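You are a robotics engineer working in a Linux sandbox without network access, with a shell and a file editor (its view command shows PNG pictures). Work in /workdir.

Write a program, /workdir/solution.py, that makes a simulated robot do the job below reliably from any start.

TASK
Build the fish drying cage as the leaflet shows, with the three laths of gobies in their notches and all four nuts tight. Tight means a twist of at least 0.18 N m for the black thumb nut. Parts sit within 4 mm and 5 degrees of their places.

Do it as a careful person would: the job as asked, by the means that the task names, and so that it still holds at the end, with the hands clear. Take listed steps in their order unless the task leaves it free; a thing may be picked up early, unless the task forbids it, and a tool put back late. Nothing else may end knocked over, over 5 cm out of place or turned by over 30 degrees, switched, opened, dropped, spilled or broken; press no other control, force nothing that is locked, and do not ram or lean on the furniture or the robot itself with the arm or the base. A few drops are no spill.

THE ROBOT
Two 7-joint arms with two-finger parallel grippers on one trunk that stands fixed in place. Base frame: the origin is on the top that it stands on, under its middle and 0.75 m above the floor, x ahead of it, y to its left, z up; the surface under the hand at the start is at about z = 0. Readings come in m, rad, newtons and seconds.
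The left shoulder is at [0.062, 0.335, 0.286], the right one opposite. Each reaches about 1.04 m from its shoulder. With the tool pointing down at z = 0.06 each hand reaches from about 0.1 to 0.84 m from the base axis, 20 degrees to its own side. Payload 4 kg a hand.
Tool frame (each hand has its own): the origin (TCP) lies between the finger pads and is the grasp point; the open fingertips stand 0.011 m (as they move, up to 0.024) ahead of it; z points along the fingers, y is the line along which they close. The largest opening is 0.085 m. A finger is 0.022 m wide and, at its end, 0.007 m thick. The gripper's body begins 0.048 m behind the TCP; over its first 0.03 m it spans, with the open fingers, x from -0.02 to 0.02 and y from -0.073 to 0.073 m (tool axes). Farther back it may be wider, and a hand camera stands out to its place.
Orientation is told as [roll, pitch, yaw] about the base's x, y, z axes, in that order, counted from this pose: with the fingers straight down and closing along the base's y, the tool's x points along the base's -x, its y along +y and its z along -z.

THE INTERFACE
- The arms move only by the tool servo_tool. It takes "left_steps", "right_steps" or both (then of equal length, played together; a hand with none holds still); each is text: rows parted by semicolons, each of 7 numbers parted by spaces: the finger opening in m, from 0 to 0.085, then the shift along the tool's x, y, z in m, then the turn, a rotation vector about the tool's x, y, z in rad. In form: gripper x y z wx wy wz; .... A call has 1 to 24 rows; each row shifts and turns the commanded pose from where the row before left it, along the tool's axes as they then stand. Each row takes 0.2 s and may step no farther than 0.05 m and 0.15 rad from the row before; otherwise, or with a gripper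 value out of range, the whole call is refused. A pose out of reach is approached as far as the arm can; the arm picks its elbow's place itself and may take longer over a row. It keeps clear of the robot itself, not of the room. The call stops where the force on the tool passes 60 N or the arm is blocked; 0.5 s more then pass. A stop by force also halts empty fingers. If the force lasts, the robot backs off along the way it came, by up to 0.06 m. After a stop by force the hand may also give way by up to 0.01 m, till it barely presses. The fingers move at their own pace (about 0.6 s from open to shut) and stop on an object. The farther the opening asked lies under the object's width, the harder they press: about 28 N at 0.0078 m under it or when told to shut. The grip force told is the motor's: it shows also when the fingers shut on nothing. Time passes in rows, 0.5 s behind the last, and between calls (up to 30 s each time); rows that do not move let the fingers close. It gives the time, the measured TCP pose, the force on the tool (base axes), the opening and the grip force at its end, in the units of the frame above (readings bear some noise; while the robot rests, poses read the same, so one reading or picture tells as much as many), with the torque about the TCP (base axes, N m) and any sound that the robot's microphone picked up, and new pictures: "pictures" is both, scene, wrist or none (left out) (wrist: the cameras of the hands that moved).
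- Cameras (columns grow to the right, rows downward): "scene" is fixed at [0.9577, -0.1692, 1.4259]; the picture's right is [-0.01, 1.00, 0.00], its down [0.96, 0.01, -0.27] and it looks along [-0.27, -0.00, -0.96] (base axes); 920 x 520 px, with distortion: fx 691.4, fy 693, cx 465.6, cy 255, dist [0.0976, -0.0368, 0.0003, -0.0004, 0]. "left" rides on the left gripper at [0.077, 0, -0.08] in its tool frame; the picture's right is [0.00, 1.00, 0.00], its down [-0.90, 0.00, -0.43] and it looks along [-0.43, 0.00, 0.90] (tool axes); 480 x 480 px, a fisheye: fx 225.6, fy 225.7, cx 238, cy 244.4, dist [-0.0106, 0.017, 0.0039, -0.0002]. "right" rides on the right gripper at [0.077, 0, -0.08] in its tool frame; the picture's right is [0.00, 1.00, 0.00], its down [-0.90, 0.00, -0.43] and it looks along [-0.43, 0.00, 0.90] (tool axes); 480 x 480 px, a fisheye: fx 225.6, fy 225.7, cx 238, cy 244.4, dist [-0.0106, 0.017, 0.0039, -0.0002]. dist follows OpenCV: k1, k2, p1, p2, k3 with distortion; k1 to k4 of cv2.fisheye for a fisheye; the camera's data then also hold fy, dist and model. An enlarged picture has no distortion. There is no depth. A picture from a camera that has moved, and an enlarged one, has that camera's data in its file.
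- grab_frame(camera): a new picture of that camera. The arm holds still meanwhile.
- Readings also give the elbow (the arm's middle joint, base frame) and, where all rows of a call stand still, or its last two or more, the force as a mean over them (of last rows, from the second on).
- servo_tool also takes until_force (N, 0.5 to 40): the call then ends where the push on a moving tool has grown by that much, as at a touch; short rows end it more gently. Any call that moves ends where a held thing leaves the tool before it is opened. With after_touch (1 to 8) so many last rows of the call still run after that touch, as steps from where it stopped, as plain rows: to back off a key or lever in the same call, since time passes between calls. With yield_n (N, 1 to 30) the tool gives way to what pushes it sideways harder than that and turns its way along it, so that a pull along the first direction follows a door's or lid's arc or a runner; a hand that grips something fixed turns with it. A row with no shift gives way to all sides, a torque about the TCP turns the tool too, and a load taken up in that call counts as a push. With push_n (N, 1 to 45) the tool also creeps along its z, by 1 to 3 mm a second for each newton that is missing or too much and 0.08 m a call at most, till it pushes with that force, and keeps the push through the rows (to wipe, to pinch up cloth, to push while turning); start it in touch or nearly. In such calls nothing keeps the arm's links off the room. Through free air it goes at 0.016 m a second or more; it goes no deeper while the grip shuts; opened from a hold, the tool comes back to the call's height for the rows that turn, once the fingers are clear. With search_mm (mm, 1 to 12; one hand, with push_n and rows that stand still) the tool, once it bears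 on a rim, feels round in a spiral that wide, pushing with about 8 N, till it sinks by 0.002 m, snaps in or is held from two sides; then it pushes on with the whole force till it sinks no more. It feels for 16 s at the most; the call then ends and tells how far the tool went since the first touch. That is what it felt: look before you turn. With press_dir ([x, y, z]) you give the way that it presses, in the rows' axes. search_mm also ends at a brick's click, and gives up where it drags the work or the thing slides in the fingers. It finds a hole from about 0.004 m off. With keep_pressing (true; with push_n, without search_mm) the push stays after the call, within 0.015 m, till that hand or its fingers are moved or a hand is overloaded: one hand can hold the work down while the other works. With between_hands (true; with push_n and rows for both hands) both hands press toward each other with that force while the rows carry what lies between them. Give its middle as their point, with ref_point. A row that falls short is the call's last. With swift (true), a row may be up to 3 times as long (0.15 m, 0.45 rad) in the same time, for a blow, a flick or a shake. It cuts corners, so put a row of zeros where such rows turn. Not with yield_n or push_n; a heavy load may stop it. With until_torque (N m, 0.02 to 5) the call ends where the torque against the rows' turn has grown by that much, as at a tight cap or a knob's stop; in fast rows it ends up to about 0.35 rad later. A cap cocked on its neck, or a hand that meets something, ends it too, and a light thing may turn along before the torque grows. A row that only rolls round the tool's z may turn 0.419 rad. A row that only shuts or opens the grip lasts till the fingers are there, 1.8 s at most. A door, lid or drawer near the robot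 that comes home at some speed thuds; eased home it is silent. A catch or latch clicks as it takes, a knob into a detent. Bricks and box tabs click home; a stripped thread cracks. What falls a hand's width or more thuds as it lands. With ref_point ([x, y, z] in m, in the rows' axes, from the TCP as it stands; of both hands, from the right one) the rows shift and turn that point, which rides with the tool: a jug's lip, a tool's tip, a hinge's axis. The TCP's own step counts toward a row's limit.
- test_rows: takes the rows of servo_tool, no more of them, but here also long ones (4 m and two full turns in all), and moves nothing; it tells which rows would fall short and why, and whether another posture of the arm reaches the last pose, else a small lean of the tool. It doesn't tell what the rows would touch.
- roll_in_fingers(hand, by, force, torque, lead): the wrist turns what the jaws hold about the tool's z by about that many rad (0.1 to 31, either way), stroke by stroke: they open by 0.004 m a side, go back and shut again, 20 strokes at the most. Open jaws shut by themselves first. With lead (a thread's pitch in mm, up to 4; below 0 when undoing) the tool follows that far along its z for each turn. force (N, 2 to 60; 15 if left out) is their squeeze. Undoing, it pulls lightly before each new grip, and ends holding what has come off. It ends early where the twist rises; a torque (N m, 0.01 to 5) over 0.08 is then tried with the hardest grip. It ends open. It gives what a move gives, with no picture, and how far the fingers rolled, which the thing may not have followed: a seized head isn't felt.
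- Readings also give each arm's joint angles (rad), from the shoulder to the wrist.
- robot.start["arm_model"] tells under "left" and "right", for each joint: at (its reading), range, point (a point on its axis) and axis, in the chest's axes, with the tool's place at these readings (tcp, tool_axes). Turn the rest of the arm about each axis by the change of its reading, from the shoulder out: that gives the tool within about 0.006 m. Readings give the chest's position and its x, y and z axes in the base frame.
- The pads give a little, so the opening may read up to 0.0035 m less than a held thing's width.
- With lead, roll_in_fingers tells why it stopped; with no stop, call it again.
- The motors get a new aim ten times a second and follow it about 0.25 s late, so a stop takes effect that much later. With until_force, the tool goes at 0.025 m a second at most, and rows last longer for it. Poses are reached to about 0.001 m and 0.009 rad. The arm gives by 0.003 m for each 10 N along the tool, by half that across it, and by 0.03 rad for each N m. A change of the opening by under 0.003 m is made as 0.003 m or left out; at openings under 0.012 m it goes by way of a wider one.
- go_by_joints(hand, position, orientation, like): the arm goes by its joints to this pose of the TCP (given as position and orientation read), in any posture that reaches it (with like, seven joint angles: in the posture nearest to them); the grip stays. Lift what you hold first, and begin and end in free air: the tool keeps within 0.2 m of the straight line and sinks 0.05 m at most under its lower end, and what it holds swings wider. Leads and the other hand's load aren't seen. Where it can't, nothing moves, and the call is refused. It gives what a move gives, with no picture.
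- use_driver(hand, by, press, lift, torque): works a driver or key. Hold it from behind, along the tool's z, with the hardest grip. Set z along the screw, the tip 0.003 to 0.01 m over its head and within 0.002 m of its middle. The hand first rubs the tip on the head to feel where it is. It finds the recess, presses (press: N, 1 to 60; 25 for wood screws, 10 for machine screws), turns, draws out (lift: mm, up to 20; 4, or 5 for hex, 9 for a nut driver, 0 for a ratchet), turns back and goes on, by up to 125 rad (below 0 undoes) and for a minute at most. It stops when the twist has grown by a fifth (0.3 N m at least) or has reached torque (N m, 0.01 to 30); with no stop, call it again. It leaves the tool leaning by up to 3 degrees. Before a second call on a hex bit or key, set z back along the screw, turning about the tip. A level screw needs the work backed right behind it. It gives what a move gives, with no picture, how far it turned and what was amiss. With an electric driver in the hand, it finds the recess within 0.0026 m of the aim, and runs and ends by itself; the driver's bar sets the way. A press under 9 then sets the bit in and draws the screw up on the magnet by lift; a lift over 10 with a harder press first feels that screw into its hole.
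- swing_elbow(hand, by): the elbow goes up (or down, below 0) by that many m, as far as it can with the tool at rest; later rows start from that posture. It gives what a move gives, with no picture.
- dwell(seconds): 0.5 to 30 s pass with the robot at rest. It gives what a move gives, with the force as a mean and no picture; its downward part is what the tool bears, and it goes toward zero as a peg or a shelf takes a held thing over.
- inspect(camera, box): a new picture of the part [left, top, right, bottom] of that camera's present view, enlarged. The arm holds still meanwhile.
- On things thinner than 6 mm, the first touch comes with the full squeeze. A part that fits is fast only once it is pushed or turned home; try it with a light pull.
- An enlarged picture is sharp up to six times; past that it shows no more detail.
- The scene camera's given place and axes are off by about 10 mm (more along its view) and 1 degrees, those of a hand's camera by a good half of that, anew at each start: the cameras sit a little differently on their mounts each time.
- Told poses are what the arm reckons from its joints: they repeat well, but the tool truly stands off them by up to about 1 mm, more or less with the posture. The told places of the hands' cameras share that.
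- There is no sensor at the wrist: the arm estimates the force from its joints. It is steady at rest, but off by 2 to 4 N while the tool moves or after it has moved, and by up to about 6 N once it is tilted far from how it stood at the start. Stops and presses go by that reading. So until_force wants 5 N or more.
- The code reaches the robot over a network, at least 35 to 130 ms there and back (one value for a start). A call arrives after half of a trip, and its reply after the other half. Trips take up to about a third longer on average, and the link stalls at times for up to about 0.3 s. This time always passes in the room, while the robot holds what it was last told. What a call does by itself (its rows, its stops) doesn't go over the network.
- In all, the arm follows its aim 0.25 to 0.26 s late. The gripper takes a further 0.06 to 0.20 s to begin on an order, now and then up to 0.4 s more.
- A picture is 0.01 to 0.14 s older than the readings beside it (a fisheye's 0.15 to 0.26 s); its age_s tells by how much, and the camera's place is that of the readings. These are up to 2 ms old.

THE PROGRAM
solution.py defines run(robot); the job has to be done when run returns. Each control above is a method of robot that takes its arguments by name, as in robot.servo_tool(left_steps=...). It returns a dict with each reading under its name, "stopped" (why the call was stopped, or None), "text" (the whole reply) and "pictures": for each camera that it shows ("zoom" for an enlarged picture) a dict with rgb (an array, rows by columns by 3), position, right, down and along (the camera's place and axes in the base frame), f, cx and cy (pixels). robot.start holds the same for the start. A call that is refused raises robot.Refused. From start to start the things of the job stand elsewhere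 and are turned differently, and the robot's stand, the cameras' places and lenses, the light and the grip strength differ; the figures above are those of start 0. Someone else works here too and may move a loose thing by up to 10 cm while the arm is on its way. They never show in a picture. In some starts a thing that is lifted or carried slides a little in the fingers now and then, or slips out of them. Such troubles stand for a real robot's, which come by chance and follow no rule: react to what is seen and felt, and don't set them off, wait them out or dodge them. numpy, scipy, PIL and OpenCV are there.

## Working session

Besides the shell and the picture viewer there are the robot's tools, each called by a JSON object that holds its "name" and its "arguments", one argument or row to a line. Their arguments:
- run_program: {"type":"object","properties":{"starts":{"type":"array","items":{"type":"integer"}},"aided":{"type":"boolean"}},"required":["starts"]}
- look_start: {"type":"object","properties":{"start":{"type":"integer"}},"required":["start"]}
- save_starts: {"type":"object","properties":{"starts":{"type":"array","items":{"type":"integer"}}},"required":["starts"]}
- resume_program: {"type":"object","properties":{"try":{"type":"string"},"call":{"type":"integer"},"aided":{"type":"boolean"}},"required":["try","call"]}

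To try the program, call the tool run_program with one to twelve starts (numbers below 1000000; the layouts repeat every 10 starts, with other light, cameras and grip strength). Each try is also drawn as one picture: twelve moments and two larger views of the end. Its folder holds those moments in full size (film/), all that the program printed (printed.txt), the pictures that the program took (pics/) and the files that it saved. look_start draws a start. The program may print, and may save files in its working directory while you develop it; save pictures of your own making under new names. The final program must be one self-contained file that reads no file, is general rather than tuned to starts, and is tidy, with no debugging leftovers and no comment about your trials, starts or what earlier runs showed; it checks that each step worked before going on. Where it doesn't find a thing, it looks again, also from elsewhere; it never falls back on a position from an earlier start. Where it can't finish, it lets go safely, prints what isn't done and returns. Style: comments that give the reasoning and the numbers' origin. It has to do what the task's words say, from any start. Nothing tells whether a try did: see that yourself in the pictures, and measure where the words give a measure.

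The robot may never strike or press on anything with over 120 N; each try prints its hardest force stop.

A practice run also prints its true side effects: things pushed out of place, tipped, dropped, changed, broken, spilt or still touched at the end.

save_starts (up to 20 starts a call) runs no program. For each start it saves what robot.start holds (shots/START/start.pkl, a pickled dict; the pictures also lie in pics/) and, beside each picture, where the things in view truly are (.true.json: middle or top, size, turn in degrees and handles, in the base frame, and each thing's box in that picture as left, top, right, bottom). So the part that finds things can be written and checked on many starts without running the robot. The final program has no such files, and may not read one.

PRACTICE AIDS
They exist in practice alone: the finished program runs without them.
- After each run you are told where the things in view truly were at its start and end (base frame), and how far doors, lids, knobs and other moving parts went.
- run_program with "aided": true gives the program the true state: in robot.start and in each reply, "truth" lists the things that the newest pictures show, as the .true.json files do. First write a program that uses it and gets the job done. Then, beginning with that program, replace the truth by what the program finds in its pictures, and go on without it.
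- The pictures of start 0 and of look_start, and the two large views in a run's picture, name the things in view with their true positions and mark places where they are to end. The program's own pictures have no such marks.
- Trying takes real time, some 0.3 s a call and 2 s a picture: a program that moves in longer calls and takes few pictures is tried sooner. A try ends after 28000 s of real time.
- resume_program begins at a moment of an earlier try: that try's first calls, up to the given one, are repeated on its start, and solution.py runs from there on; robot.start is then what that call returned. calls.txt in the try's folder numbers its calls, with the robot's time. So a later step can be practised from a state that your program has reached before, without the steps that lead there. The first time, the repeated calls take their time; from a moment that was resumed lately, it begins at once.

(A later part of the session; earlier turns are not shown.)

```bash
cd /workdir && cat src/45_stray.py src/50_arms.py
```

```text
# ---------------------------------------------------------------- finding a part that lies anyhow

class Chart:
    """The pictures from one place, projected on the table's plane, with the edges that border on one colour."""

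    SIZE = 660  # pixels, one a millimetre

    def __init__(self, views, centre, kind, hands):
        self.eye, self.corner = views[0].eye()[:3, 3].astype(np.float32), (centre[:2] - self.SIZE / 2 * MM).astype(np.float32)
        spots = self.spots(np.stack(np.meshgrid(*[np.arange(self.SIZE)] * 2), -1))
        picture, seen = np.zeros(spots.shape, np.float32), np.zeros(spots.shape[:2], bool)
        for view in sorted(views, key=lambda view: view.focal[0]):
            pixels = view.project(spots.reshape(-1, 3))
            inside = view.inside(pixels).reshape(seen.shape)
            picture[inside] = view.colours(pixels.reshape(*seen.shape, 2))[inside]
            seen |= inside
        coarse = spots[::6, ::6]
        fingers = views[0].hidden(coarse.reshape(-1, 3), hands).reshape(coarse.shape[:2])
        self.seen = cv2.erode(seen * np.kron(~fingers, np.ones((6, 6), np.uint8)), None, iterations=4)
        self.flat = cv2.GaussianBlur(np.log(picture + 20), None, 0.8)
        self.near = cv2.dilate(coloured(kind, cv2.blur(picture, (3, 3))).astype(np.uint8), None, iterations=4) * self.seen
        self.edges = (edge_field(self.flat, 0.04) * self.near).astype(np.complex64)

    def spots(self, pixels):
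        return np.concatenate([self.corner + pixels * MM, 0 * pixels[..., :1]], -1)

    def cells(self, points):
        """The rows and columns at which points appear."""
        ray = points - self.eye
        place = (self.eye[:2] - self.corner - ray[..., :2] * self.eye[2] / np.minimum(ray[..., 2:], -0.02)) / MM
        place = np.clip(place + 0.5, 0, self.SIZE - 1).astype(int)
        return place[..., 1], place[..., 0]

    def support(self, points, tangents):
        """How clearly an edge runs through each point in the given direction, from 0 to 1."""
        ray = points - self.eye
        way = tangents[..., :2] * ray[..., 2:] - ray[..., :2] * tangents[..., 2:]
        x, y, edge = way[..., 0], way[..., 1], self.edges[self.cells(points)]
        return np.maximum((edge.real * (y * y - x * x) - edge.imag * 2 * x * y) / (x * x + y * y + 1e-9), 0)

    def segments(self):
        """The rays to both ends of every straight edge of 20 mm or more, in brightness or in hue."""
        found = []
        for plane in (80 * self.flat.mean(2) - 220, 128 + 120 * (self.flat[..., 0] - self.flat[..., 2])):
            lines = cv2.createLineSegmentDetector().detect(np.clip(plane, 0, 255).astype(np.uint8))[0]
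            found += [] if lines is None else list(lines.reshape(-1, 2, 2))
        ends = self.spots(np.reshape(found, (-1, 2, 2)))
        keep = (np.linalg.norm(ends[:, 1] - ends[:, 0], axis=1) > 0.02) & (self.near[self.cells(ends.mean(1))] > 0)
        return ends[keep] - self.eye


class Scene:
    """Charts of one spot from several places, and the space that the known parts leave free."""

    CELL, CELLS = 2 * MM, np.array([330, 330, 150])

    def __init__(self, views, centre, kind, known):
        hands = [body for body in known if body.kind == "hand"]
        stations = itertools.groupby(views, key=lambda view: view.stance)
        self.charts = [Chart(list(group), centre, kind, hands) for _, group in stations]
        self.kind, self.corner = kind, np.r_[self.charts[0].corner, -4 * MM].astype(np.float32)
        self.space = np.pad(np.ones(self.CELLS - 2, bool), 1)
        for body in known:
            for low, high in body.shape.boxes if body not in hands else ():
                grid = np.stack(np.meshgrid(*(np.arange(a - 0.5 * MM, b + 1.2 * MM, 1.2 * MM) for a, b in zip(low, high))), -1)
                self.space[self.cells(apply(body.place(), grid))] = False

    def cells(self, points):
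        return tuple(np.moveaxis(np.clip((points - self.corner) / self.CELL, 0, self.CELLS - 1).astype(int), -1, 0))

    def support(self, points, tangents):
        return sum(chart.support(points, tangents) for chart in self.charts) / len(self.charts) * self.space[self.cells(points)]

    def lines(self, longest, count):
        """The clearest straight edges in space that belong to no known part, as pairs of ends."""
        found, rays = [], [chart.segments() for chart in self.charts]
        for (a, own), (b, other) in itertools.permutations(zip(self.charts, rays), 2):
            # An edge's ends are where its rays meet the plane through its image in another chart.
            normals = np.cross(other[:, 0], other[:, 1])
            depth = (normals @ (b.eye - a.eye))[None, :, None] / (np.einsum("iek,jk->ije", own, normals) + 1e-12)
            i, j = np.nonzero(((depth > 0.25) & (depth < 1.01)).all(2))
            ends = a.eye + depth[i, j, :, None] * own[i]
            between = np.cross(ends.mean(1) - b.eye, other[j].transpose(1, 0, 2))
            found.append(ends[(between[0] * between[1]).sum(1) < 0])
        ends = np.vstack(found).astype(np.float32)
        way = ends[:, 1:] - ends[:, :1]
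        length = np.linalg.norm(way[:, 0], axis=1)
        clear = self.support(ends[:, :1] + np.linspace(0.05, 0.95, 12, dtype=np.float32)[:, None] * way, way).mean(1)
        merit = (clear - 0.25) * np.sqrt(length) * (length > 0.02) * (length < longest + 0.01)
        lines = []
        while len(lines) < count and merit.max(initial=0) > 0:
            start, end = ends[merit.argmax()]
            lines.append((start, end))
            # Copies of it drop out and its neighbours count for less, so that every thing in view gets its turn.
            aside = np.linalg.norm(np.cross(ends - start, unit(end - start)), axis=2).max(1)
            abreast = np.linalg.norm(ends.mean(1) - (start + end) / 2, axis=1) < np.linalg.norm(end - start) / 2
            merit[abreast] *= np.select([aside < 3 * MM, aside < 25 * MM], [0, 0.8], 1)[abreast]
        return lines

    def dark_spots(self, count):
        """The places in space that are darker than their surroundings in most charts, over a nut's breadth."""
        heights, layers = np.arange(0.008, 0.2, 0.005), []
        spots = self.charts[0].spots(np.stack(np.meshgrid(*[np.arange(0, Chart.SIZE, 3)] * 2), -1))
        shades = [np.where(chart.seen, chart.flat.mean(2), np.median(chart.flat)) for chart in self.charts]
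        for height in heights:
            shade = np.median([s[chart.cells(spots + (0, 0, height))] for s, chart in zip(shades, self.charts)], axis=0)
            layers.append(cv2.GaussianBlur(shade, None, 6) - cv2.GaussianBlur(shade, None, 2.5))
        places = spots + heights[:, None, None, None] * (0, 0, 1)
        darkness = np.array(layers) * self.space[self.cells(places)]
        peaks = np.where(darkness == maximum_filter(darkness, (5, 7, 7)), darkness, 0)
        return places.reshape(-1, 3)[np.argsort(-peaks, axis=None)[:count]]

    def rate(self, poses, count):
        """The mean support for so many of a part's edge points, in each of these poses."""
        shape, scores = FALLEN[self.kind], []
        some = np.linspace(0, len(shape.points) - 1, count).astype(int)
        points, tangents, *faces = (v[some].astype(np.float32) for v in (shape.points, shape.tangent, shape.face_a, shape.face_b))
        for T in np.array_split(poses.astype(np.float32), len(poses) * count // 50000 + 1):
            axes, origin = T[:, :3, :3].transpose(0, 2, 1), T[:, None, :3, 3]
            places, ways = points @ axes + origin, tangents @ axes
            free, total, shown = self.space[self.cells(places)], 0, 0
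            for chart in self.charts:
                lens = ((chart.eye - origin) @ T[:, :3, :3])[:, 0]
                facing = np.maximum(*(lens @ face.T - (points * face).sum(1) for face in faces)) > 0
                total, shown = total + (chart.support(places, ways) * facing * free).sum(1), shown + facing.sum(1)
            scores.append(total / shown)
        return np.concatenate(scores)

    def best(self, poses, count, points):
        poses = poses[(poses[:, 2, :3] @ SHAPES[self.kind].corners.T + poses[:, 2, 3:]).min(1) > -0.015]
        return poses[np.argsort(-self.rate(poses, points))[:count]] if len(poses) else poses

    def candidates(self):
        """Likely poses of a part, best first."""
        shape, random = FALLEN[self.kind], np.random.default_rng(0)
        centred = shift(*shape.middle)
        if self.kind == "nut":
            turns = motions(0, Rotation.random(150, 0).as_rotvec()) @ inverse(centred)
            guesses = [shift(*spot) @ turns for spot in self.dark_spots(25)]
        else:
            guesses = [poses_on(shape, *line) for line in self.lines(np.ptp(shape.corners, axis=0).max(), 50)]
        poses = np.vstack([np.zeros((0, 4, 4))] + [self.best(self.best(group, 200, 24), 4, 96) for group in guesses])
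        if not len(poses):
            return poses
        for spread in (4, 3, 2, 2, 1.5, 1, 1, 0.7):  # mm; each pose climbs by trying small changes
            changes = random.normal(size=(2, 50, 3)) * spread * MM * (random.random((2, 50, 3)) < 0.5)
            changes[:, 0] = 0
            tries = poses[:, None] @ (centred @ motions(changes[0], changes[1] / turning_radii(shape)) @ inverse(centred))
            scores = self.rate(tries.reshape(-1, 4, 4), 96).reshape(len(poses), -1)
            keep = np.argsort(-scores.max(1))[:max(24, len(poses) * 2 // 3)]
            poses = tries[keep, scores.argmax(1)[keep]]
        note("   cands", scores.max(1)[keep][:8] * 100)  # DEBUG
        return poses


def turning_radii(shape):
    """How far a shape's edges lie from each of its axes."""
    return np.array([np.linalg.norm(np.cross(shape.points - shape.middle, axis), axis=1).max() for axis in np.eye(3)])


def frame_on(start, end):
    """A frame at one end of a line, with its z toward the other."""
    z = unit(end - start)
    x = unit(np.cross(z, np.eye(3)[np.abs(z).argmin()]))
    return frame(start, np.c_[x, np.cross(z, x), z])


def poses_on(shape, start, end):
    """All poses that lay a long edge of the shape along a line, flush at one end, rolled in steps of 3 mm."""
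    poses = [np.zeros((0, 4, 4))]
    for edge in np.flatnonzero(np.bincount(shape.edge_id) > max(60, np.linalg.norm(end - start) / MM - 12)):
        ends = shape.points[shape.edge_id == edge][[0, -1]]
        radius = np.linalg.norm(np.cross(shape.points - ends[0], unit(ends[1] - ends[0])), axis=1).max()
        rolls = motions(0, np.arange(0, 2 * PI, 3 * MM / radius)[:, None] * (0, 0, 1))
        poses += [frame_on(*line) @ rolls @ inverse(frame_on(*own)) for line in ((start, end), (end, start)) for own in (ends, ends[::-1])]
    return np.vstack(poses)


def look_alikes(kind):
    """The turns after which a part fills nearly the same space."""
    if kind == "post":
        return [about_middle(kind, 0, 0, k * PI / 2) for k in range(4)]
    if kind == "lath":
        return [shift(z=0.5 * MM) @ turn(x=k * PI / 2) @ shift(z=-0.5 * MM) for k in range(4)]
    middle = {"nut": 10.2, "roof": ROOF_THICKNESS / 2}.get(kind, PANEL_HEIGHT / 2) * MM
    return [np.eye(4), shift(z=2 * middle) @ turn(x=PI)][:1 if kind == "short panel" else 2]


def leanings(part):
    """The poses to which a push may have tipped a panel in its stand."""
    if "panel" not in part.kind:
        return []
    upright = shift(*part.pose[:3, 3]) @ turn(z=heading(part.pose))
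    # The slot is 30 mm deep, and the panel tips about its middle.
    return [upright @ shift(z=15 * MM) @ turn(x=lean) @ shift(z=-15 * MM) for lean in np.arange(-0.16, 0.17, 0.04)]


FOUND = 0.72  # seen from all round, a part agrees with 0.75 to 0.95 of its outline, and clutter with under 0.7


def best_fit(views, kind, poses, known):
    """Fits a part from each of these poses; returns the agreement and the pose of the one that explains most edges."""
    results, stances = [(-np.inf, 0.0, None)], {view.stance: view.stance.pose for view in views}
    for pose in poses:
        middle = Body("frame", pose @ shift(*SHAPES[kind].middle))
        body = Body(kind, shift(*-SHAPES[kind].middle), middle, FALLEN[kind])
        # From all round, the told poses disagree by about 1 mm on the table, so they give a little too.
        freedom = {middle: np.r_[3, 3, 3, 3 / turning_radii(body.shape)], **dict.fromkeys(stances, (0, 0, 0, 1, 1, 0))}
        fit(views, [body], freedom, known + [body], (1.5, 1.0, 0.7, 0.5, 0.3))
        if kind == "nut" and abs(middle.pose[2, 2]) > 0.99:  # it is too small to show that it lies flat
            middle.pose = shift(*middle.pose[:3, 3]) @ turn(x=PI * (middle.pose[2, 2] < 0))
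        sunk = apply(body.place(), body.shape.points)[:, 2].min() < -4 * MM
        # The boxes fill the bores, so a part on a rod seems to reach into the base.
        if not sunk and not any(overlap(body, other, -2.5 * MM) for other in known if other.kind not in ("hand", "base")):
            body.shape = SHAPES[kind]
            share, count = agreement(views, body, known + [body])
            # By chance alone, a third of the points meet an edge.
            results.append((count * (share - 0.35), share * min(count / 100, 1), body.place()))
        for stance, told in stances.items():
            stance.pose = told
    note("   fits", [(round(r[0]), round(r[1] * 100)) for r in results[1:]])  # DEBUG
    return max(results, key=lambda result: result[0])[1:]


def find_stray(views, centre, kind, known, guesses=()):
    """The agreement and pose of the likeliest part of a kind that is not yet known, however it lies."""
    distinct = []
    for pose in [*guesses, *Scene(views, centre, kind, known).candidates()]:
        corners = apply(pose, SHAPES[kind].corners)
        if len(distinct) < 8 and all(np.linalg.norm(corners[:, None] - other, axis=2).min(1).max() > 3 * MM for _, other in distinct):
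            distinct.append((pose, corners))
    share, pose = best_fit(views, kind, [pose for pose, _ in distinct], known)
    return best_fit(views, kind, [pose @ T for T in look_alikes(kind)], known) if share else (share, pose)


# ---------------------------------------------------------------- arms

# Elbow up, forearm and upper arm in one upright plane, the wrist's roll in the middle of its range. With the
# fingers down that is at a yaw of 180 degrees, with the camera on the far side.
POSTURE = np.array([0, 0.5, 0, 1.4, 0, 1.3, 0])
WIDE = 0.085
EMPTY_CLEARANCE = 0.25  # the TCP's height at which empty fingers pass over everything
LOOKOUT = 0.33  # the TCP's height for looking round, also with a part in the hand


class Trouble(Exception):
    """A step did not work out."""


class Hand(Body):
    """A gripper: its measured pose, the pose it was last sent to, its camera and its arm's kinematics."""

    def __init__(self, name, start):
        super().__init__("hand", np.eye(4), shape=gripper_shape(WIDE))
        self.name, self.side, self.grip = name, 1 if name == "left" else -1, WIDE
        self.load = None  # the Hold of what it carries
        model, chest = start["arm_model"][name], frame(start["chest position"], np.array(start["chest axes"]).T)
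        self.zero, self.limits = np.array(model["at"]), np.array(model["range"])
        self.pivots, self.axes = apply(chest, model["point"]), unit(np.array(model["axis"]) @ chest[:3, :3].T)
        self.tool_at_zero = chest @ frame(model["tcp"], np.array(model["tool_axes"]).T)
        self.shoulder = self.pivots[1]
        self.update(start)
        self.aim = self.pose
        # The camera's told place differs from the task sheet's only where that exceeds one reading's noise.
        off = untwist(inverse(self.pose @ MOUNT) @ camera_frame(start["pictures"][name]))
        self.told = MOUNT @ twist(off * (np.abs(off) > np.array([2, 2, 1, 8, 8, 8]) * MM))
        self.camera = Body("camera", self.told, self)

    def update(self, reply):
        def reading(key):
            return np.array(reply[f"{self.name}_{key}"], float)

        self.pose = frame(reading("position"), Rotation.from_euler("xyz", reading("orientation")).as_matrix()) @ DOWN
        self.force, self.moment, self.joints = reading("force"), reading("moment"), reading("joint angles")
        self.opening, self.squeeze = float(reading("opening")), float(reading("gripper_force"))
        self.shape = gripper_shape(self.opening)

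    def bearing(self, pose):
        """The direction from the shoulder to a pose, seen from above."""
        return np.arctan2(*(pose[:2, 3] - self.shoulder[:2])[::-1])

    def forward(self, joints):
        """The tool's pose at these joint angles, and a point on each joint's axis with its direction."""
        T, points, axes = np.eye(4), [], []
        for pivot, axis, angle in zip(self.pivots, self.axes, joints - self.zero):
            points.append(apply(T, pivot))
            axes.append(T[:3, :3] @ axis)
            T = T @ shift(*pivot) @ turn(*(axis * angle)) @ shift(*-pivot)
        return T @ self.tool_at_zero, np.array(points), np.array(axes)

    def posture_for(self, target, any_roll=False):
        """Joint angles near POSTURE that put the tool at a pose, or None if it is out of reach."""
        q = POSTURE.copy()
        bearing = self.bearing(target)
        q[0], q[6] = -self.side * bearing, -self.side * wrap(heading(target) - bearing)
        # The elbow keeps 0.3 rad from straight, where the arm could no longer correct outward.
        margin = np.array([0.1, 0.1, 0.1, 0.1, 0.1, 0.06, -PI if any_roll else 0.35])
        low, high = self.limits[:, 0] + margin + (0, 0, 0, 0.17, 0, 0, 0), self.limits[:, 1] - margin
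        for _ in range(40):
            T, points, axes = self.forward(q)
            miss = np.r_[target[:3, 3] - T[:3, 3], 0.3 * Rotation.from_matrix(target[:3, :3] @ T[:3, :3].T).as_rotvec()]
            if np.linalg.norm(miss) < 0.5 * MM:
                return q
            J = np.c_[np.cross(axes, T[:3, 3] - points), 0.3 * axes].T
            step = J.T @ np.linalg.solve(J @ J.T + 2e-4 * np.eye(6), miss)
            q = np.clip(q + step * min(1, 0.4 / np.abs(step).max()), low, high)
        return None

    def within_reach(self, target):
        """The pose, with the fingers leaning outward, and then drawn inward, as little as the arm needs to get there."""
        out = unit(target[:2, 3] - self.shoulder[:2])
        for lean, back in [(lean, 0) for lean in (0, 0.1, 0.2, 0.3, 0.45)] + [(0.3, back) for back in (0.04, 0.08, 0.12, 0.2)]:
            pose = shift(*-back * out) @ frame(target[:3, 3], turn(lean * out[1], -lean * out[0])[:3, :3] @ target[:3, :3])
            if self.posture_for(pose, any_roll=True) is not None:
                return pose
        return target

    def poses_along(self, targets, stride):
        """The pose after each row on straight lines through the targets, easing in and out of every leg."""
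        poses, here = [], self.aim
        for target in targets:
            yaws = [0, 0]
            if np.linalg.norm(untwist(inverse(here) @ target)[3:]) > 0.6:
                # A large turn is counted so that the wrist never rolls through the end of its range.
                wound = -self.side * self.joints[6] / 2 if np.allclose(here[:3, :3], self.aim[:3, :3], atol=0.3) else 0
                yaws = [self.bearing(T) + near + wrap(heading(T) - self.bearing(T) - near) for T, near in ((here, wound), (target, 0))]
            leans = [turn(z=-yaw) @ frame(axes=T[:3, :3]) for yaw, T in zip(yaws, (here, target))]
            lean = untwist(inverse(leans[0]) @ leans[1])[3:]
            way = target[:3, 3] - here[:3, 3]
            rows = max(np.linalg.norm(way) / stride, (abs(yaws[1] - yaws[0]) + np.linalg.norm(lean)) / 0.145, 1e-3)
            speed = np.ones(int(np.ceil(rows))) if rows <= 2 else np.r_[0.5, np.ones(int(np.ceil(rows)) - 1), 0.5]
            for s in np.cumsum(speed) / speed.sum():
                poses.append(shift(*(here[:3, 3] + s * way)) @ turn(z=yaws[0] + s * (yaws[1] - yaws[0])) @ leans[0] @ turn(*(s * lean)))
            here = target
        return poses

    def steps(self, poses):
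        """servo_tool's text for these poses; the last of them becomes the aim."""
        rows = []
        for pose in poses:
            rows.append(" ".join(f"{v:.6f}" for v in (self.grip, *untwist(inverse(self.aim) @ pose))))
            self.aim = pose
        return "; ".join(rows)


class Rig:
    """The robot's calls, with the hands' state kept up to date."""

    def __init__(self, robot):
        self.robot = robot
        self.hands = [Hand(name, robot.start) for name in ("left", "right")]
        self.lenses = {hand: robot.start["pictures"][hand.name] for hand in self.hands}
        self.standing = {}

    def count(self):  # DEBUG
        return "#%d" % self.robot.__dict__.get("i", len(self.robot.log) - 1)  # DEBUG

    def other(self, hand):
        return self.hands[hand is self.hands[0]]

    def call(self, control, **arguments):
        try:
            reply = getattr(self.robot, control)(**arguments)
        except self.robot.Refused as refusal:
            raise Trouble(f"{control} was refused: {refusal}") from refusal
        for hand in self.hands:
            if f"{hand.name}_position" in reply:
                hand.update(reply)
                self.standing.pop(hand, None)
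        return reply

    def check(self, stopped):
        """Any stop but the touch that was asked for is trouble, and so is a hand that has lost its load."""
        for hand in self.hands:
            if hand.load and not hand.load.grasp.holds(hand):
                part, hand.grip, hand.load = hand.load.part, hand.load.grasp.opening, None
                part.lose()
                raise Trouble(f"the {part.kind} slipped out of the {hand.name} hand")
        if stopped and "as much as was asked" not in stopped:
            raise Trouble(stopped)

    def play(self, paths, **options):
        """Runs the hands through their poses together. Returns whether they met the touch that was asked for."""
        count = max(map(len, paths.values()))
        for first in range(0, count, 24):
            steps = {f"{hand.name}_steps": hand.steps((poses + poses[-1:] * count)[first:min(first + 24, count)])
                     for hand, poses in paths.items()}
            reply = self.call("servo_tool", **steps, **options)
            stopped = reply["stopped"] or "out of reach" in reply["text"] and "a pose is out of reach"
            for hand in paths if stopped else ():
                hand.aim = hand.pose
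            self.check(stopped)
            if stopped:
                return True
        return False

    def move(self, hand, *targets, stride=0.045, rest=0, **options):
        """Straight lines through the targets; rest adds rows in which the arm comes to a standstill."""
        poses = hand.poses_along(targets, stride)
        return self.play({hand: poses + poses[-1:] * rest}, **options)

    def travel(self, hand, target, height=EMPTY_CLEARANCE, rest=2):
        """Up to a safe height, across, and down."""
        up, over = (hand.within_reach(raised(T, max(height - T[2, 3], 0))) for T in (hand.aim, target))
        if abs(hand.joints[2]) > 0.9:  # left to itself the elbow sinks sideways, toward the things on the table
            self.move(hand, up)
            self.check(self.call("swing_elbow", hand=hand.name, by=0.3)["stopped"])
            note("   elbow", hand.joints * 100)  # DEBUG
        # Empty fingers that lean far are set straight for a large turn, in which they might lean out of reach.
        turning = not hand.load and np.linalg.norm(untwist(inverse(up) @ over)[3:]) > 0.6
        straight = [hand.within_reach(straightened(T)) for T in (up, over) if turning and T[2, 2] > -0.88]
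        self.move(hand, up, *straight, over, target, rest=rest)

    def park(self, hand):
        pose = looking_down(0.42, hand.side * 0.58, LOOKOUT + 0.07 * bool(hand.load), PI)
        if np.linalg.norm(hand.aim[:3, 3] - pose[:3, 3]) > 0.01:
            self.travel(hand, pose, pose[2, 3] if hand.load else EMPTY_CLEARANCE, rest=0)

    def take_posture(self, hand, pose):
        """Goes by the joints, for turns that the wrist cannot follow in a straight line. Only for high up."""
        R, like = pose @ DOWN, hand.posture_for(pose)
        like = POSTURE if like is None else like
        yaw = np.arctan2(R[1, 0], R[0, 0])
        R = turn(z=-yaw) @ R
        orientation = [float(a) for a in (np.arctan2(-R[1, 2], R[1, 1]), np.arctan2(-R[2, 0], R[0, 0]), yaw)]
        try:
            reply = self.call("go_by_joints", hand=hand.name, position=pose[:3, 3].tolist(), orientation=orientation, like=like.tolist())
        except Trouble:  # it found no way; rows can trace the curve that turning all joints evenly would give
            self.move(hand, *[hand.forward(joints)[0] for joints in np.linspace(hand.joints, like, 12)[1:-1]], pose, rest=2)
            return
        hand.aim = hand.pose if reply["stopped"] else pose
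        self.check(reply["stopped"])

    def feel(self, hand):
        """Feels round for a hole under the part in a hand; the pictures have to tell what came of it."""
        self.call("servo_tool", **{f"{hand.name}_steps": hand.steps([hand.aim] * 2)}, push_n=8, search_mm=4)
        hand.aim = hand.pose
        self.check(None)

    def set_grip(self, hand, opening):
        hand.grip = opening
        self.play({hand: [hand.aim]})
        self.play({hand: [hand.aim]})

    def view(self, hand, picture):
        # Joint readings come in steps of 0.1 degree; the camera's told place gives the tool's pose more finely.
        for each in self.hands:
            self.standing.setdefault(each, Body("hand", each.pose, shape=each.shape))
        hand.pose = self.standing[hand].pose = camera_frame(picture) @ inverse(hand.told)
        return View(picture, hand.camera, dict(self.standing))

    def look(self, hand):
        return self.view(hand, self.call("grab_frame", camera=hand.name)["pictures"][hand.name])

    def zoom(self, hand, points, margin=6 * MM):
        """An enlarged picture of these points with a margin round them; None if they are out of sight."""
        whole = View(self.lenses[hand], hand.camera, {})
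        points = np.atleast_2d(points)
        pixels = whole.project(points)
        pixels = pixels[whole.inside(pixels, 0)]
        if not len(pixels):
            return None
        low, high = pixels.min(0), pixels.max(0)
        distance = np.linalg.norm(points - whole.eye()[:3, 3], axis=1).min()
        half = np.clip((high - low).max() / 2 + whole.focal[0] * margin / distance, 35, 100)
        size = whole.rgb.shape[0]
        middle = np.clip((low + high) / 2, half, size - half)
        box = [int(v) for v in np.r_[middle - half, middle + half]]
        return self.view(hand, self.call("inspect", camera=hand.name, box=box)["pictures"]["zoom"])
```

```bash
cd /workdir && cat src/60_bench.py
```

```text
# ---------------------------------------------------------------- what stands where

KIT = {"base": 1, "roof": 1, "long panel": 2, "lath": 3, "short panel": 2, "post": 4, "nut": 4}  # largest first
WORK_AREA = ((0.25, -0.72), (0.82, 0.72))  # all that the two hands can reach with the fingers down
SAFE_AREA = ((0.34, -0.6), (0.67, 0.6))  # clear of the leaflet, and 50 mm from the table's far edge
# The leaflet leans on its easel between the robot and the mat's left half: how far ahead it reaches how high (mm).
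EASEL = (220, 280), (320, 140)
MAT = 8 * MM  # the kit's mat above the table; the base's measured height corrects it
# Where a hand looks from (x, y to its own side, quarter turns). Turning the camera between pictures lets
# its tilt on the mount be told from the parts' places. The second round is for what the first one misses.
ROUNDS = (((0.56, 0.46, 0), (0.44, 0.40, 1), (0.47, 0.22, -1), (0.56, 0.13, 0)),
          ((0.62, 0.52, 1), (0.38, 0.55, 0), (0.60, 0.30, -1), (0.42, 0.13, 0)))
# How far the parts in the cage may shift from one look to the next (mm and mrad): about half of their play.
PLAY = {"post": (0.3, 0.3, 0, 1, 1, 20), "panel": (0.5, 0.5, 0, 3, 0, 3), "lath": (0.7, 0.5, 0, 5, 0, 3),
        "roof": (0.7, 0.7, 0, 0, 0, 4), "nut": (0.2, 0.2, 0, 0, 0, 0)}


def within(area, point):
    return ((area[0] <= point[:2]) & (point[:2] <= area[1])).all()


class Bench:
    """The kit's parts as they were last seen."""

    def __init__(self, rig):
        self.rig, self.kit, self.holders, self.base, self.mat = rig, [], [], None, MAT

    @property
    def parts(self):
        return [part for part in self.kit if not part.lost]

    def bodies(self):
        return self.rig.hands + self.parts

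    def of_kind(self, kind):
        return [part for part in self.parts if part.kind == kind]

    def resting(self, kind):
        return shift(z=self.mat + {"base": BOARD, "lath": RACK_HEIGHT}.get(kind, 0) * MM)

    def clearance(self, part):
        """The height for an upright part's origin at which it passes over everything, the roof's handle included."""
        return self.base.pose[2, 3] + (ROD_TIP + 25) * MM - part.shape.corners[:, 2].min()

    def obstacles(self, part):
        """What a hand has to keep clear of when it takes a part: the other parts, their holders and the ground."""
        room = Shape()
        lowest = apply(part.place(), part.shape.boxes.reshape(-1, 3))[:, 2].min()
        room.box((-500, -1500, -100), (1500, 1500, np.clip(lowest, self.mat - MAT, self.mat) / MM))
        for front, height in EASEL:
            room.box((-500, self.base.pose[1, 3] / MM - 20, 0), (front, 1500, height))
        return [Body("room", np.eye(4), shape=room.finish())] + [other for other in self.parts + self.holders if other is not part]

    def room(self, spot, part):
        """Roughly how far a spot on the table is from everything but this part."""
        others = [other for other in self.parts + self.holders if other is not part]
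        return min(np.linalg.norm(spot - other.place()[:2, 3]) - other.shape.reach for other in others)

    def free_spot(self, hand, part):
        """The tool's pose that stands the part in its hand on the emptiest spot nearby."""
        spots = np.array(list(itertools.product(np.arange(0.42, 0.63, 0.05), hand.side * np.arange(0, 0.51, 0.05))))
        here = apply(part.place(), part.shape.corners)
        return shift(*max(spots, key=lambda spot: self.room(spot, part)) - here[:, :2].mean(0), -here[:, 2].min()) @ hand.pose

    def survey(self):
        """Calibrates the hand cameras and finds the whole kit."""
        rig, views = self.rig, []
        rig.play({hand: hand.poses_along([raised(hand.aim, 0.36 - hand.aim[2, 3])], 0.045) for hand in rig.hands})
        for hand in rig.hands:
            rig.take_posture(hand, looking_down(0.52, hand.side * 0.33, 0.36, PI))
        for stations in ROUNDS:
            for pair in zip(stations, stations[::-1]):  # the hands go the same way, so they stay far apart
                poses = [looking_down(x, hand.side * y, LOOKOUT, PI + hand.side * k * PI / 2) for hand, (x, y, k) in zip(rig.hands, pair)]
                rig.play({hand: hand.poses_along([pose], 0.045) + [pose] * 2 for hand, pose in zip(rig.hands, poses)})
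                views += [rig.look(hand) for hand in rig.hands]
            if stations is ROUNDS[0]:
                views += [view for hand in rig.hands for view in self.see_fingers(hand, views)]
            whole = [view for view in views if view.fisheye is not None]
            for kind, count in KIT.items():
                missing = count - len(self.of_kind(kind))
                if missing:
                    self.kit += find(whole, kind, self.resting(kind), WORK_AREA, missing, self.bodies())
                if kind in ("roof", "nut"):  # after the two boards, and after all parts
                    self.calibrate(views)
            if len(self.kit) == sum(KIT.values()):
                break
        if not self.base:
            raise Trouble("the base is not to be seen")
        self.add_holders()
        for kind, count in KIT.items():
            for _ in range(count - len(self.of_kind(kind))):
                self.kit.append(Part(kind, self.base.pose))
                self.kit[-1].lose()

    def add_holders(self):
        """The pegs, stands and rack are where the parts first stood; the rack is under the middle lath."""
        laths = self.of_kind("lath")
        laths = sorted(laths, key=lambda lath: sum(np.linalg.norm(lath.pose[:3, 3] - other.pose[:3, 3]) for other in laths))
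        for part in laths[:1] + self.of_kind("post") + self.of_kind("short panel") + self.of_kind("long panel"):
            self.holders.append(Body("holder", shift(*part.pose[:3, 3]) @ turn(z=heading(part.pose)), shape=holder_shape(part.kind)))

    def see_fingers(self, hand, views):
        """Finds a camera's place on its hand from the open fingers; the task sheet gives it to about 6 mm."""
        own = [view for view in views if view.camera is hand.camera]
        sweep(own, [hand], hand.camera, (18, 18, 22, 0, 0, 0), [], step=1.3)
        fit(own, [hand], {hand.camera: (6, 6, 6, 12, 12, 12)}, [], (1.5, 1, 0.7, 0.5))
        pads = [[(x, way * (WIDE / 2 + 3 * MM), z) for x in (-0.011, 0.011) for z in (-0.026, 0.011)] for way in (1, -1)]
        close = [self.rig.zoom(hand, apply(hand.pose, pad)) for pad in pads]
        fit(own + close, [hand], {hand.camera: (6, 6, 6, 12, 12, 12)}, [], (0.7, 0.5, 0.3))
        return close

    def calibrate(self, views):
        """Fits the cameras' mounts and all parts together; the arms' own reckoning may be off a little, too."""
        freedom = {part: play_of(part, 3, 30, 3 if part.kind in ("base", "lath") else 1, 2) for part in self.parts}
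        freedom.update({hand.camera: (1, 1, 1, 10, 10, 10) for hand in self.rig.hands})
        freedom.update({view.stance: (0.3, 0.3, 0.3, 1, 1, 1) for view in views})
        fit(views, self.bodies(), freedom, self.bodies(), (1.5, 1, 0.7, 0.5, 0.3))
        for self.base in self.of_kind("base"):
            self.mat = self.base.pose[2, 3] - BOARD * MM

    def look_round(self, centre, margin):
        """Whole and enlarged pictures of a spot from five sides, taken by the nearer hand unless a load is in its view."""
        rig, views = self.rig, []
        hand = min(rig.hands, key=lambda hand: np.linalg.norm(centre[:2] - hand.shoulder[:2]) + 0.3 * bool(hand.load))
        rig.park(rig.other(hand))
        height = LOOKOUT + 0.07 if hand.load else EMPTY_CLEARANCE + 0.02
        hand.grip = hand.grip if hand.load else WIDE
        # The hand circles where the arm is neither folded nor stretched, with the camera on the outside.
        out = centre[:2] - hand.shoulder[:2]
        middle = hand.shoulder[:2] + unit(out) * np.clip(np.linalg.norm(out), 0.42, 0.58)
        # No two sides of a pentagon are parallel, so every line is seen with parallax by some pair.
        for yaw in hand.bearing(shift(*centre)) + PI + 2 * PI * np.arange(-2, 3) / 5:
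            rig.travel(hand, hand.within_reach(looking_down(*middle, height, yaw) @ shift(0.04)), height)
            views += [rig.look(hand), rig.zoom(hand, centre, margin)]
        return self.steadied([view for view in views if view])

    def steadied(self, views):
        """With the wrist wound far, the told pose is off by up to 1 mm and 7 mrad; the known parts correct that."""
        fit(views, self.parts, {view.stance: (1, 1, 1, 4, 4, 4) for view in views}, self.bodies(), (1.5, 1, 0.7, 0.5))
        return views

    def locate_cage(self, views, cage, slide, give=0):
        """Fits the base with all that stands on it, known to within slide (mm); returns how well it then agrees.

        Each part that goes in nudges the others, so with pictures from several places they may give, too.
        """
        sweep(views, cage, self.base, (slide, slide, 0, 0, 0, 5 * slide), self.bodies(), step=max(0.7, slide / 6))
        fit(views, cage, {self.base: (1, 1, 0, 0, 0, 3)}, self.bodies(), (0.7, 0.5, 0.3))
        for post in cage if give > 1 else ():
            if post.kind == "post":
                refit(views, post, post, (0, 0, 0, 0, 0, 200), (0.5, 0.5, 0, 2, 2, 50), self.bodies(), 0.02)
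        if give:
            freedom = {part: give * np.array(PLAY.get(part.kind, PLAY["panel"])) for part in cage}
            fit(views, cage, {**freedom, self.base: (1, 1, 0.3, 0, 0, 3)}, self.bodies(), (1.0, 0.7, 0.5, 0.3)[give < 2:])
        shares, counts = np.array([agreement(views, body, self.bodies()) for body in cage]).T
        note("   base %.2f" % (shares @ counts / max(counts.sum(), 1)), self.base.pose[:3, 3] * 1e3, round(heading(self.base.pose) * 1e3))  # DEBUG
        return shares @ counts / max(counts.sum(), 1)

    def try_cage(self, views, cage, slide, give, least):
        """Locates the cage, or leaves all as it was booked if less than that share of it agrees."""
        before = [part.pose for part in cage]
        if self.locate_cage(views, cage, slide, give) > least:
            return True
        for part, pose in zip(cage, before):
            part.pose = pose
        return False

    def find_cage(self, cage):
        """Looks round the cage, which may have been bumped or moved, and returns the pictures."""
        before = self.base.pose
        views = self.look_round(before[:3, 3], 0.16)
        if self.try_cage(views, cage, 8, 2, 0.55):
            return views
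        whole, area = [view for view in views if view.fisheye is not None], (before[:2, 3] - 0.15, before[:2, 3] + 0.15)
        for kind, height in (("base", 0), ("roof", POST_HEIGHT * MM)):
            for pose in proposals(whole, kind, shift(z=before[2, 3] + height), area, 3, self.rig.hands):
                # The board looks the same after half a turn; it will have been turned by less.
                spin = wrap(2 * (heading(pose) - heading(before))) / 2
                self.base.pose = shift(*pose[:2, 3], before[2, 3]) @ turn(z=heading(before) + spin)
                if self.try_cage(views, cage, 8, 2, 0.55):
                    return views
        self.base.pose = before
        raise Trouble("the base is not to be seen")

    def review(self, views, centre):
        """What falls may push other loose parts aside or knock them over."""
        for part in self.parts:
            if part.parent is None and part is not self.base and np.linalg.norm(apply(part.pose, part.shape.middle) - centre) < 0.25:
                share, count = agreement(views, part, self.bodies())
                if count > 60 and share < FOUND:
                    _, pose = best_fit(views, part.kind, [part.pose] + leanings(part), [body for body in self.bodies() if body is not part])
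                    part.pose = part.pose if pose is None else pose
                    note("   review", part.kind, "%.2f -> %.2f" % (share, agreement(views, part, self.bodies())[0]))  # DEBUG
                    if agreement(views, part, self.bodies())[0] < 0.5:
                        part.lose()

    def settle(self, part):
        """Heights are seen to about 3 mm only; a part that comes so near the table, the mat or a board rests on it."""
        levels = self.mat + np.array([-MAT / MM, 0, ROOF_THICKNESS, BOARD, BOARD + POST_HEIGHT + ROOF_THICKNESS]) * MM
        gap = min(apply(part.pose, part.shape.points)[:, 2].min() - levels, key=abs)
        if abs(gap) < 3 * MM and part.kind != "lath":  # a lath rests on its fish
            part.pose = raised(part.pose, -gap)

    def ours(self, point):
        """What lies far from the kit is someone else's, and what shows on the leaflet is a picture."""
        aside = point[1] - self.base.pose[1, 3]
        return abs(aside) < 0.62 and not (aside > 0 and point[0] < EASEL[1][0] * MM - 0.03)

    def identify(self, views, centre):
        """Takes a close look at what these pictures show of the lost parts; returns whether that found one."""
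        lost = {part.kind: part for part in self.kit if part.lost}
        guesses = [(*find_stray(views, centre, kind, self.bodies(), [part.pose]), part) for kind, part in lost.items()]
        for share, pose, part in sorted(guesses, key=lambda guess: -guess[0]):
            note(self.rig.count(), "guess", part.kind, "%.2f" % share, pose is not None and pose[:3, 3] * 1e3)  # DEBUG
            if share > SURE and self.ours(pose[:3, 3]):
                middle = apply(pose, part.shape.middle)
                close = self.look_round(middle, part.shape.reach + 0.01)
                share, pose = find_stray(close, middle, part.kind, self.bodies(), [pose])
                note(self.rig.count(), "close", part.kind, "%.2f" % share, pose is not None and (apply(pose, part.shape.middle) * 1e3, round(np.degrees(np.arccos(np.clip(pose[2, 2], -1, 1))))))  # DEBUG
                if share > FOUND:
                    part.pose, part.lost = pose @ FLIPS[part.kind] if part.kind in FLIPS and pose[2, 2] < 0 else pose, False
                    self.settle(part)
                    SHOW(self, close[1::2], [part], "found")  # DEBUG
                    return True
        return False

    def search(self, everywhere):
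        """Looks for the lost parts round the places where they were last, and then, if asked, all over the table."""
        places = [apply(part.pose, part.shape.middle)[:2] for part in self.kit if part.lost]
        if places and everywhere:
            grid = np.array(list(itertools.product((0.42, 0.62), np.arange(-0.6, 0.61, 0.24))))
            places += list(grid[np.argsort(np.linalg.norm(grid - places[0], axis=1))])
        for place in places:
            if any(part.lost for part in self.kit):
                centre = np.r_[place, 0.04]
                views = self.look_round(centre, 0.18)
                self.review(views, centre)
                while self.identify(views, centre):
                    pass
```

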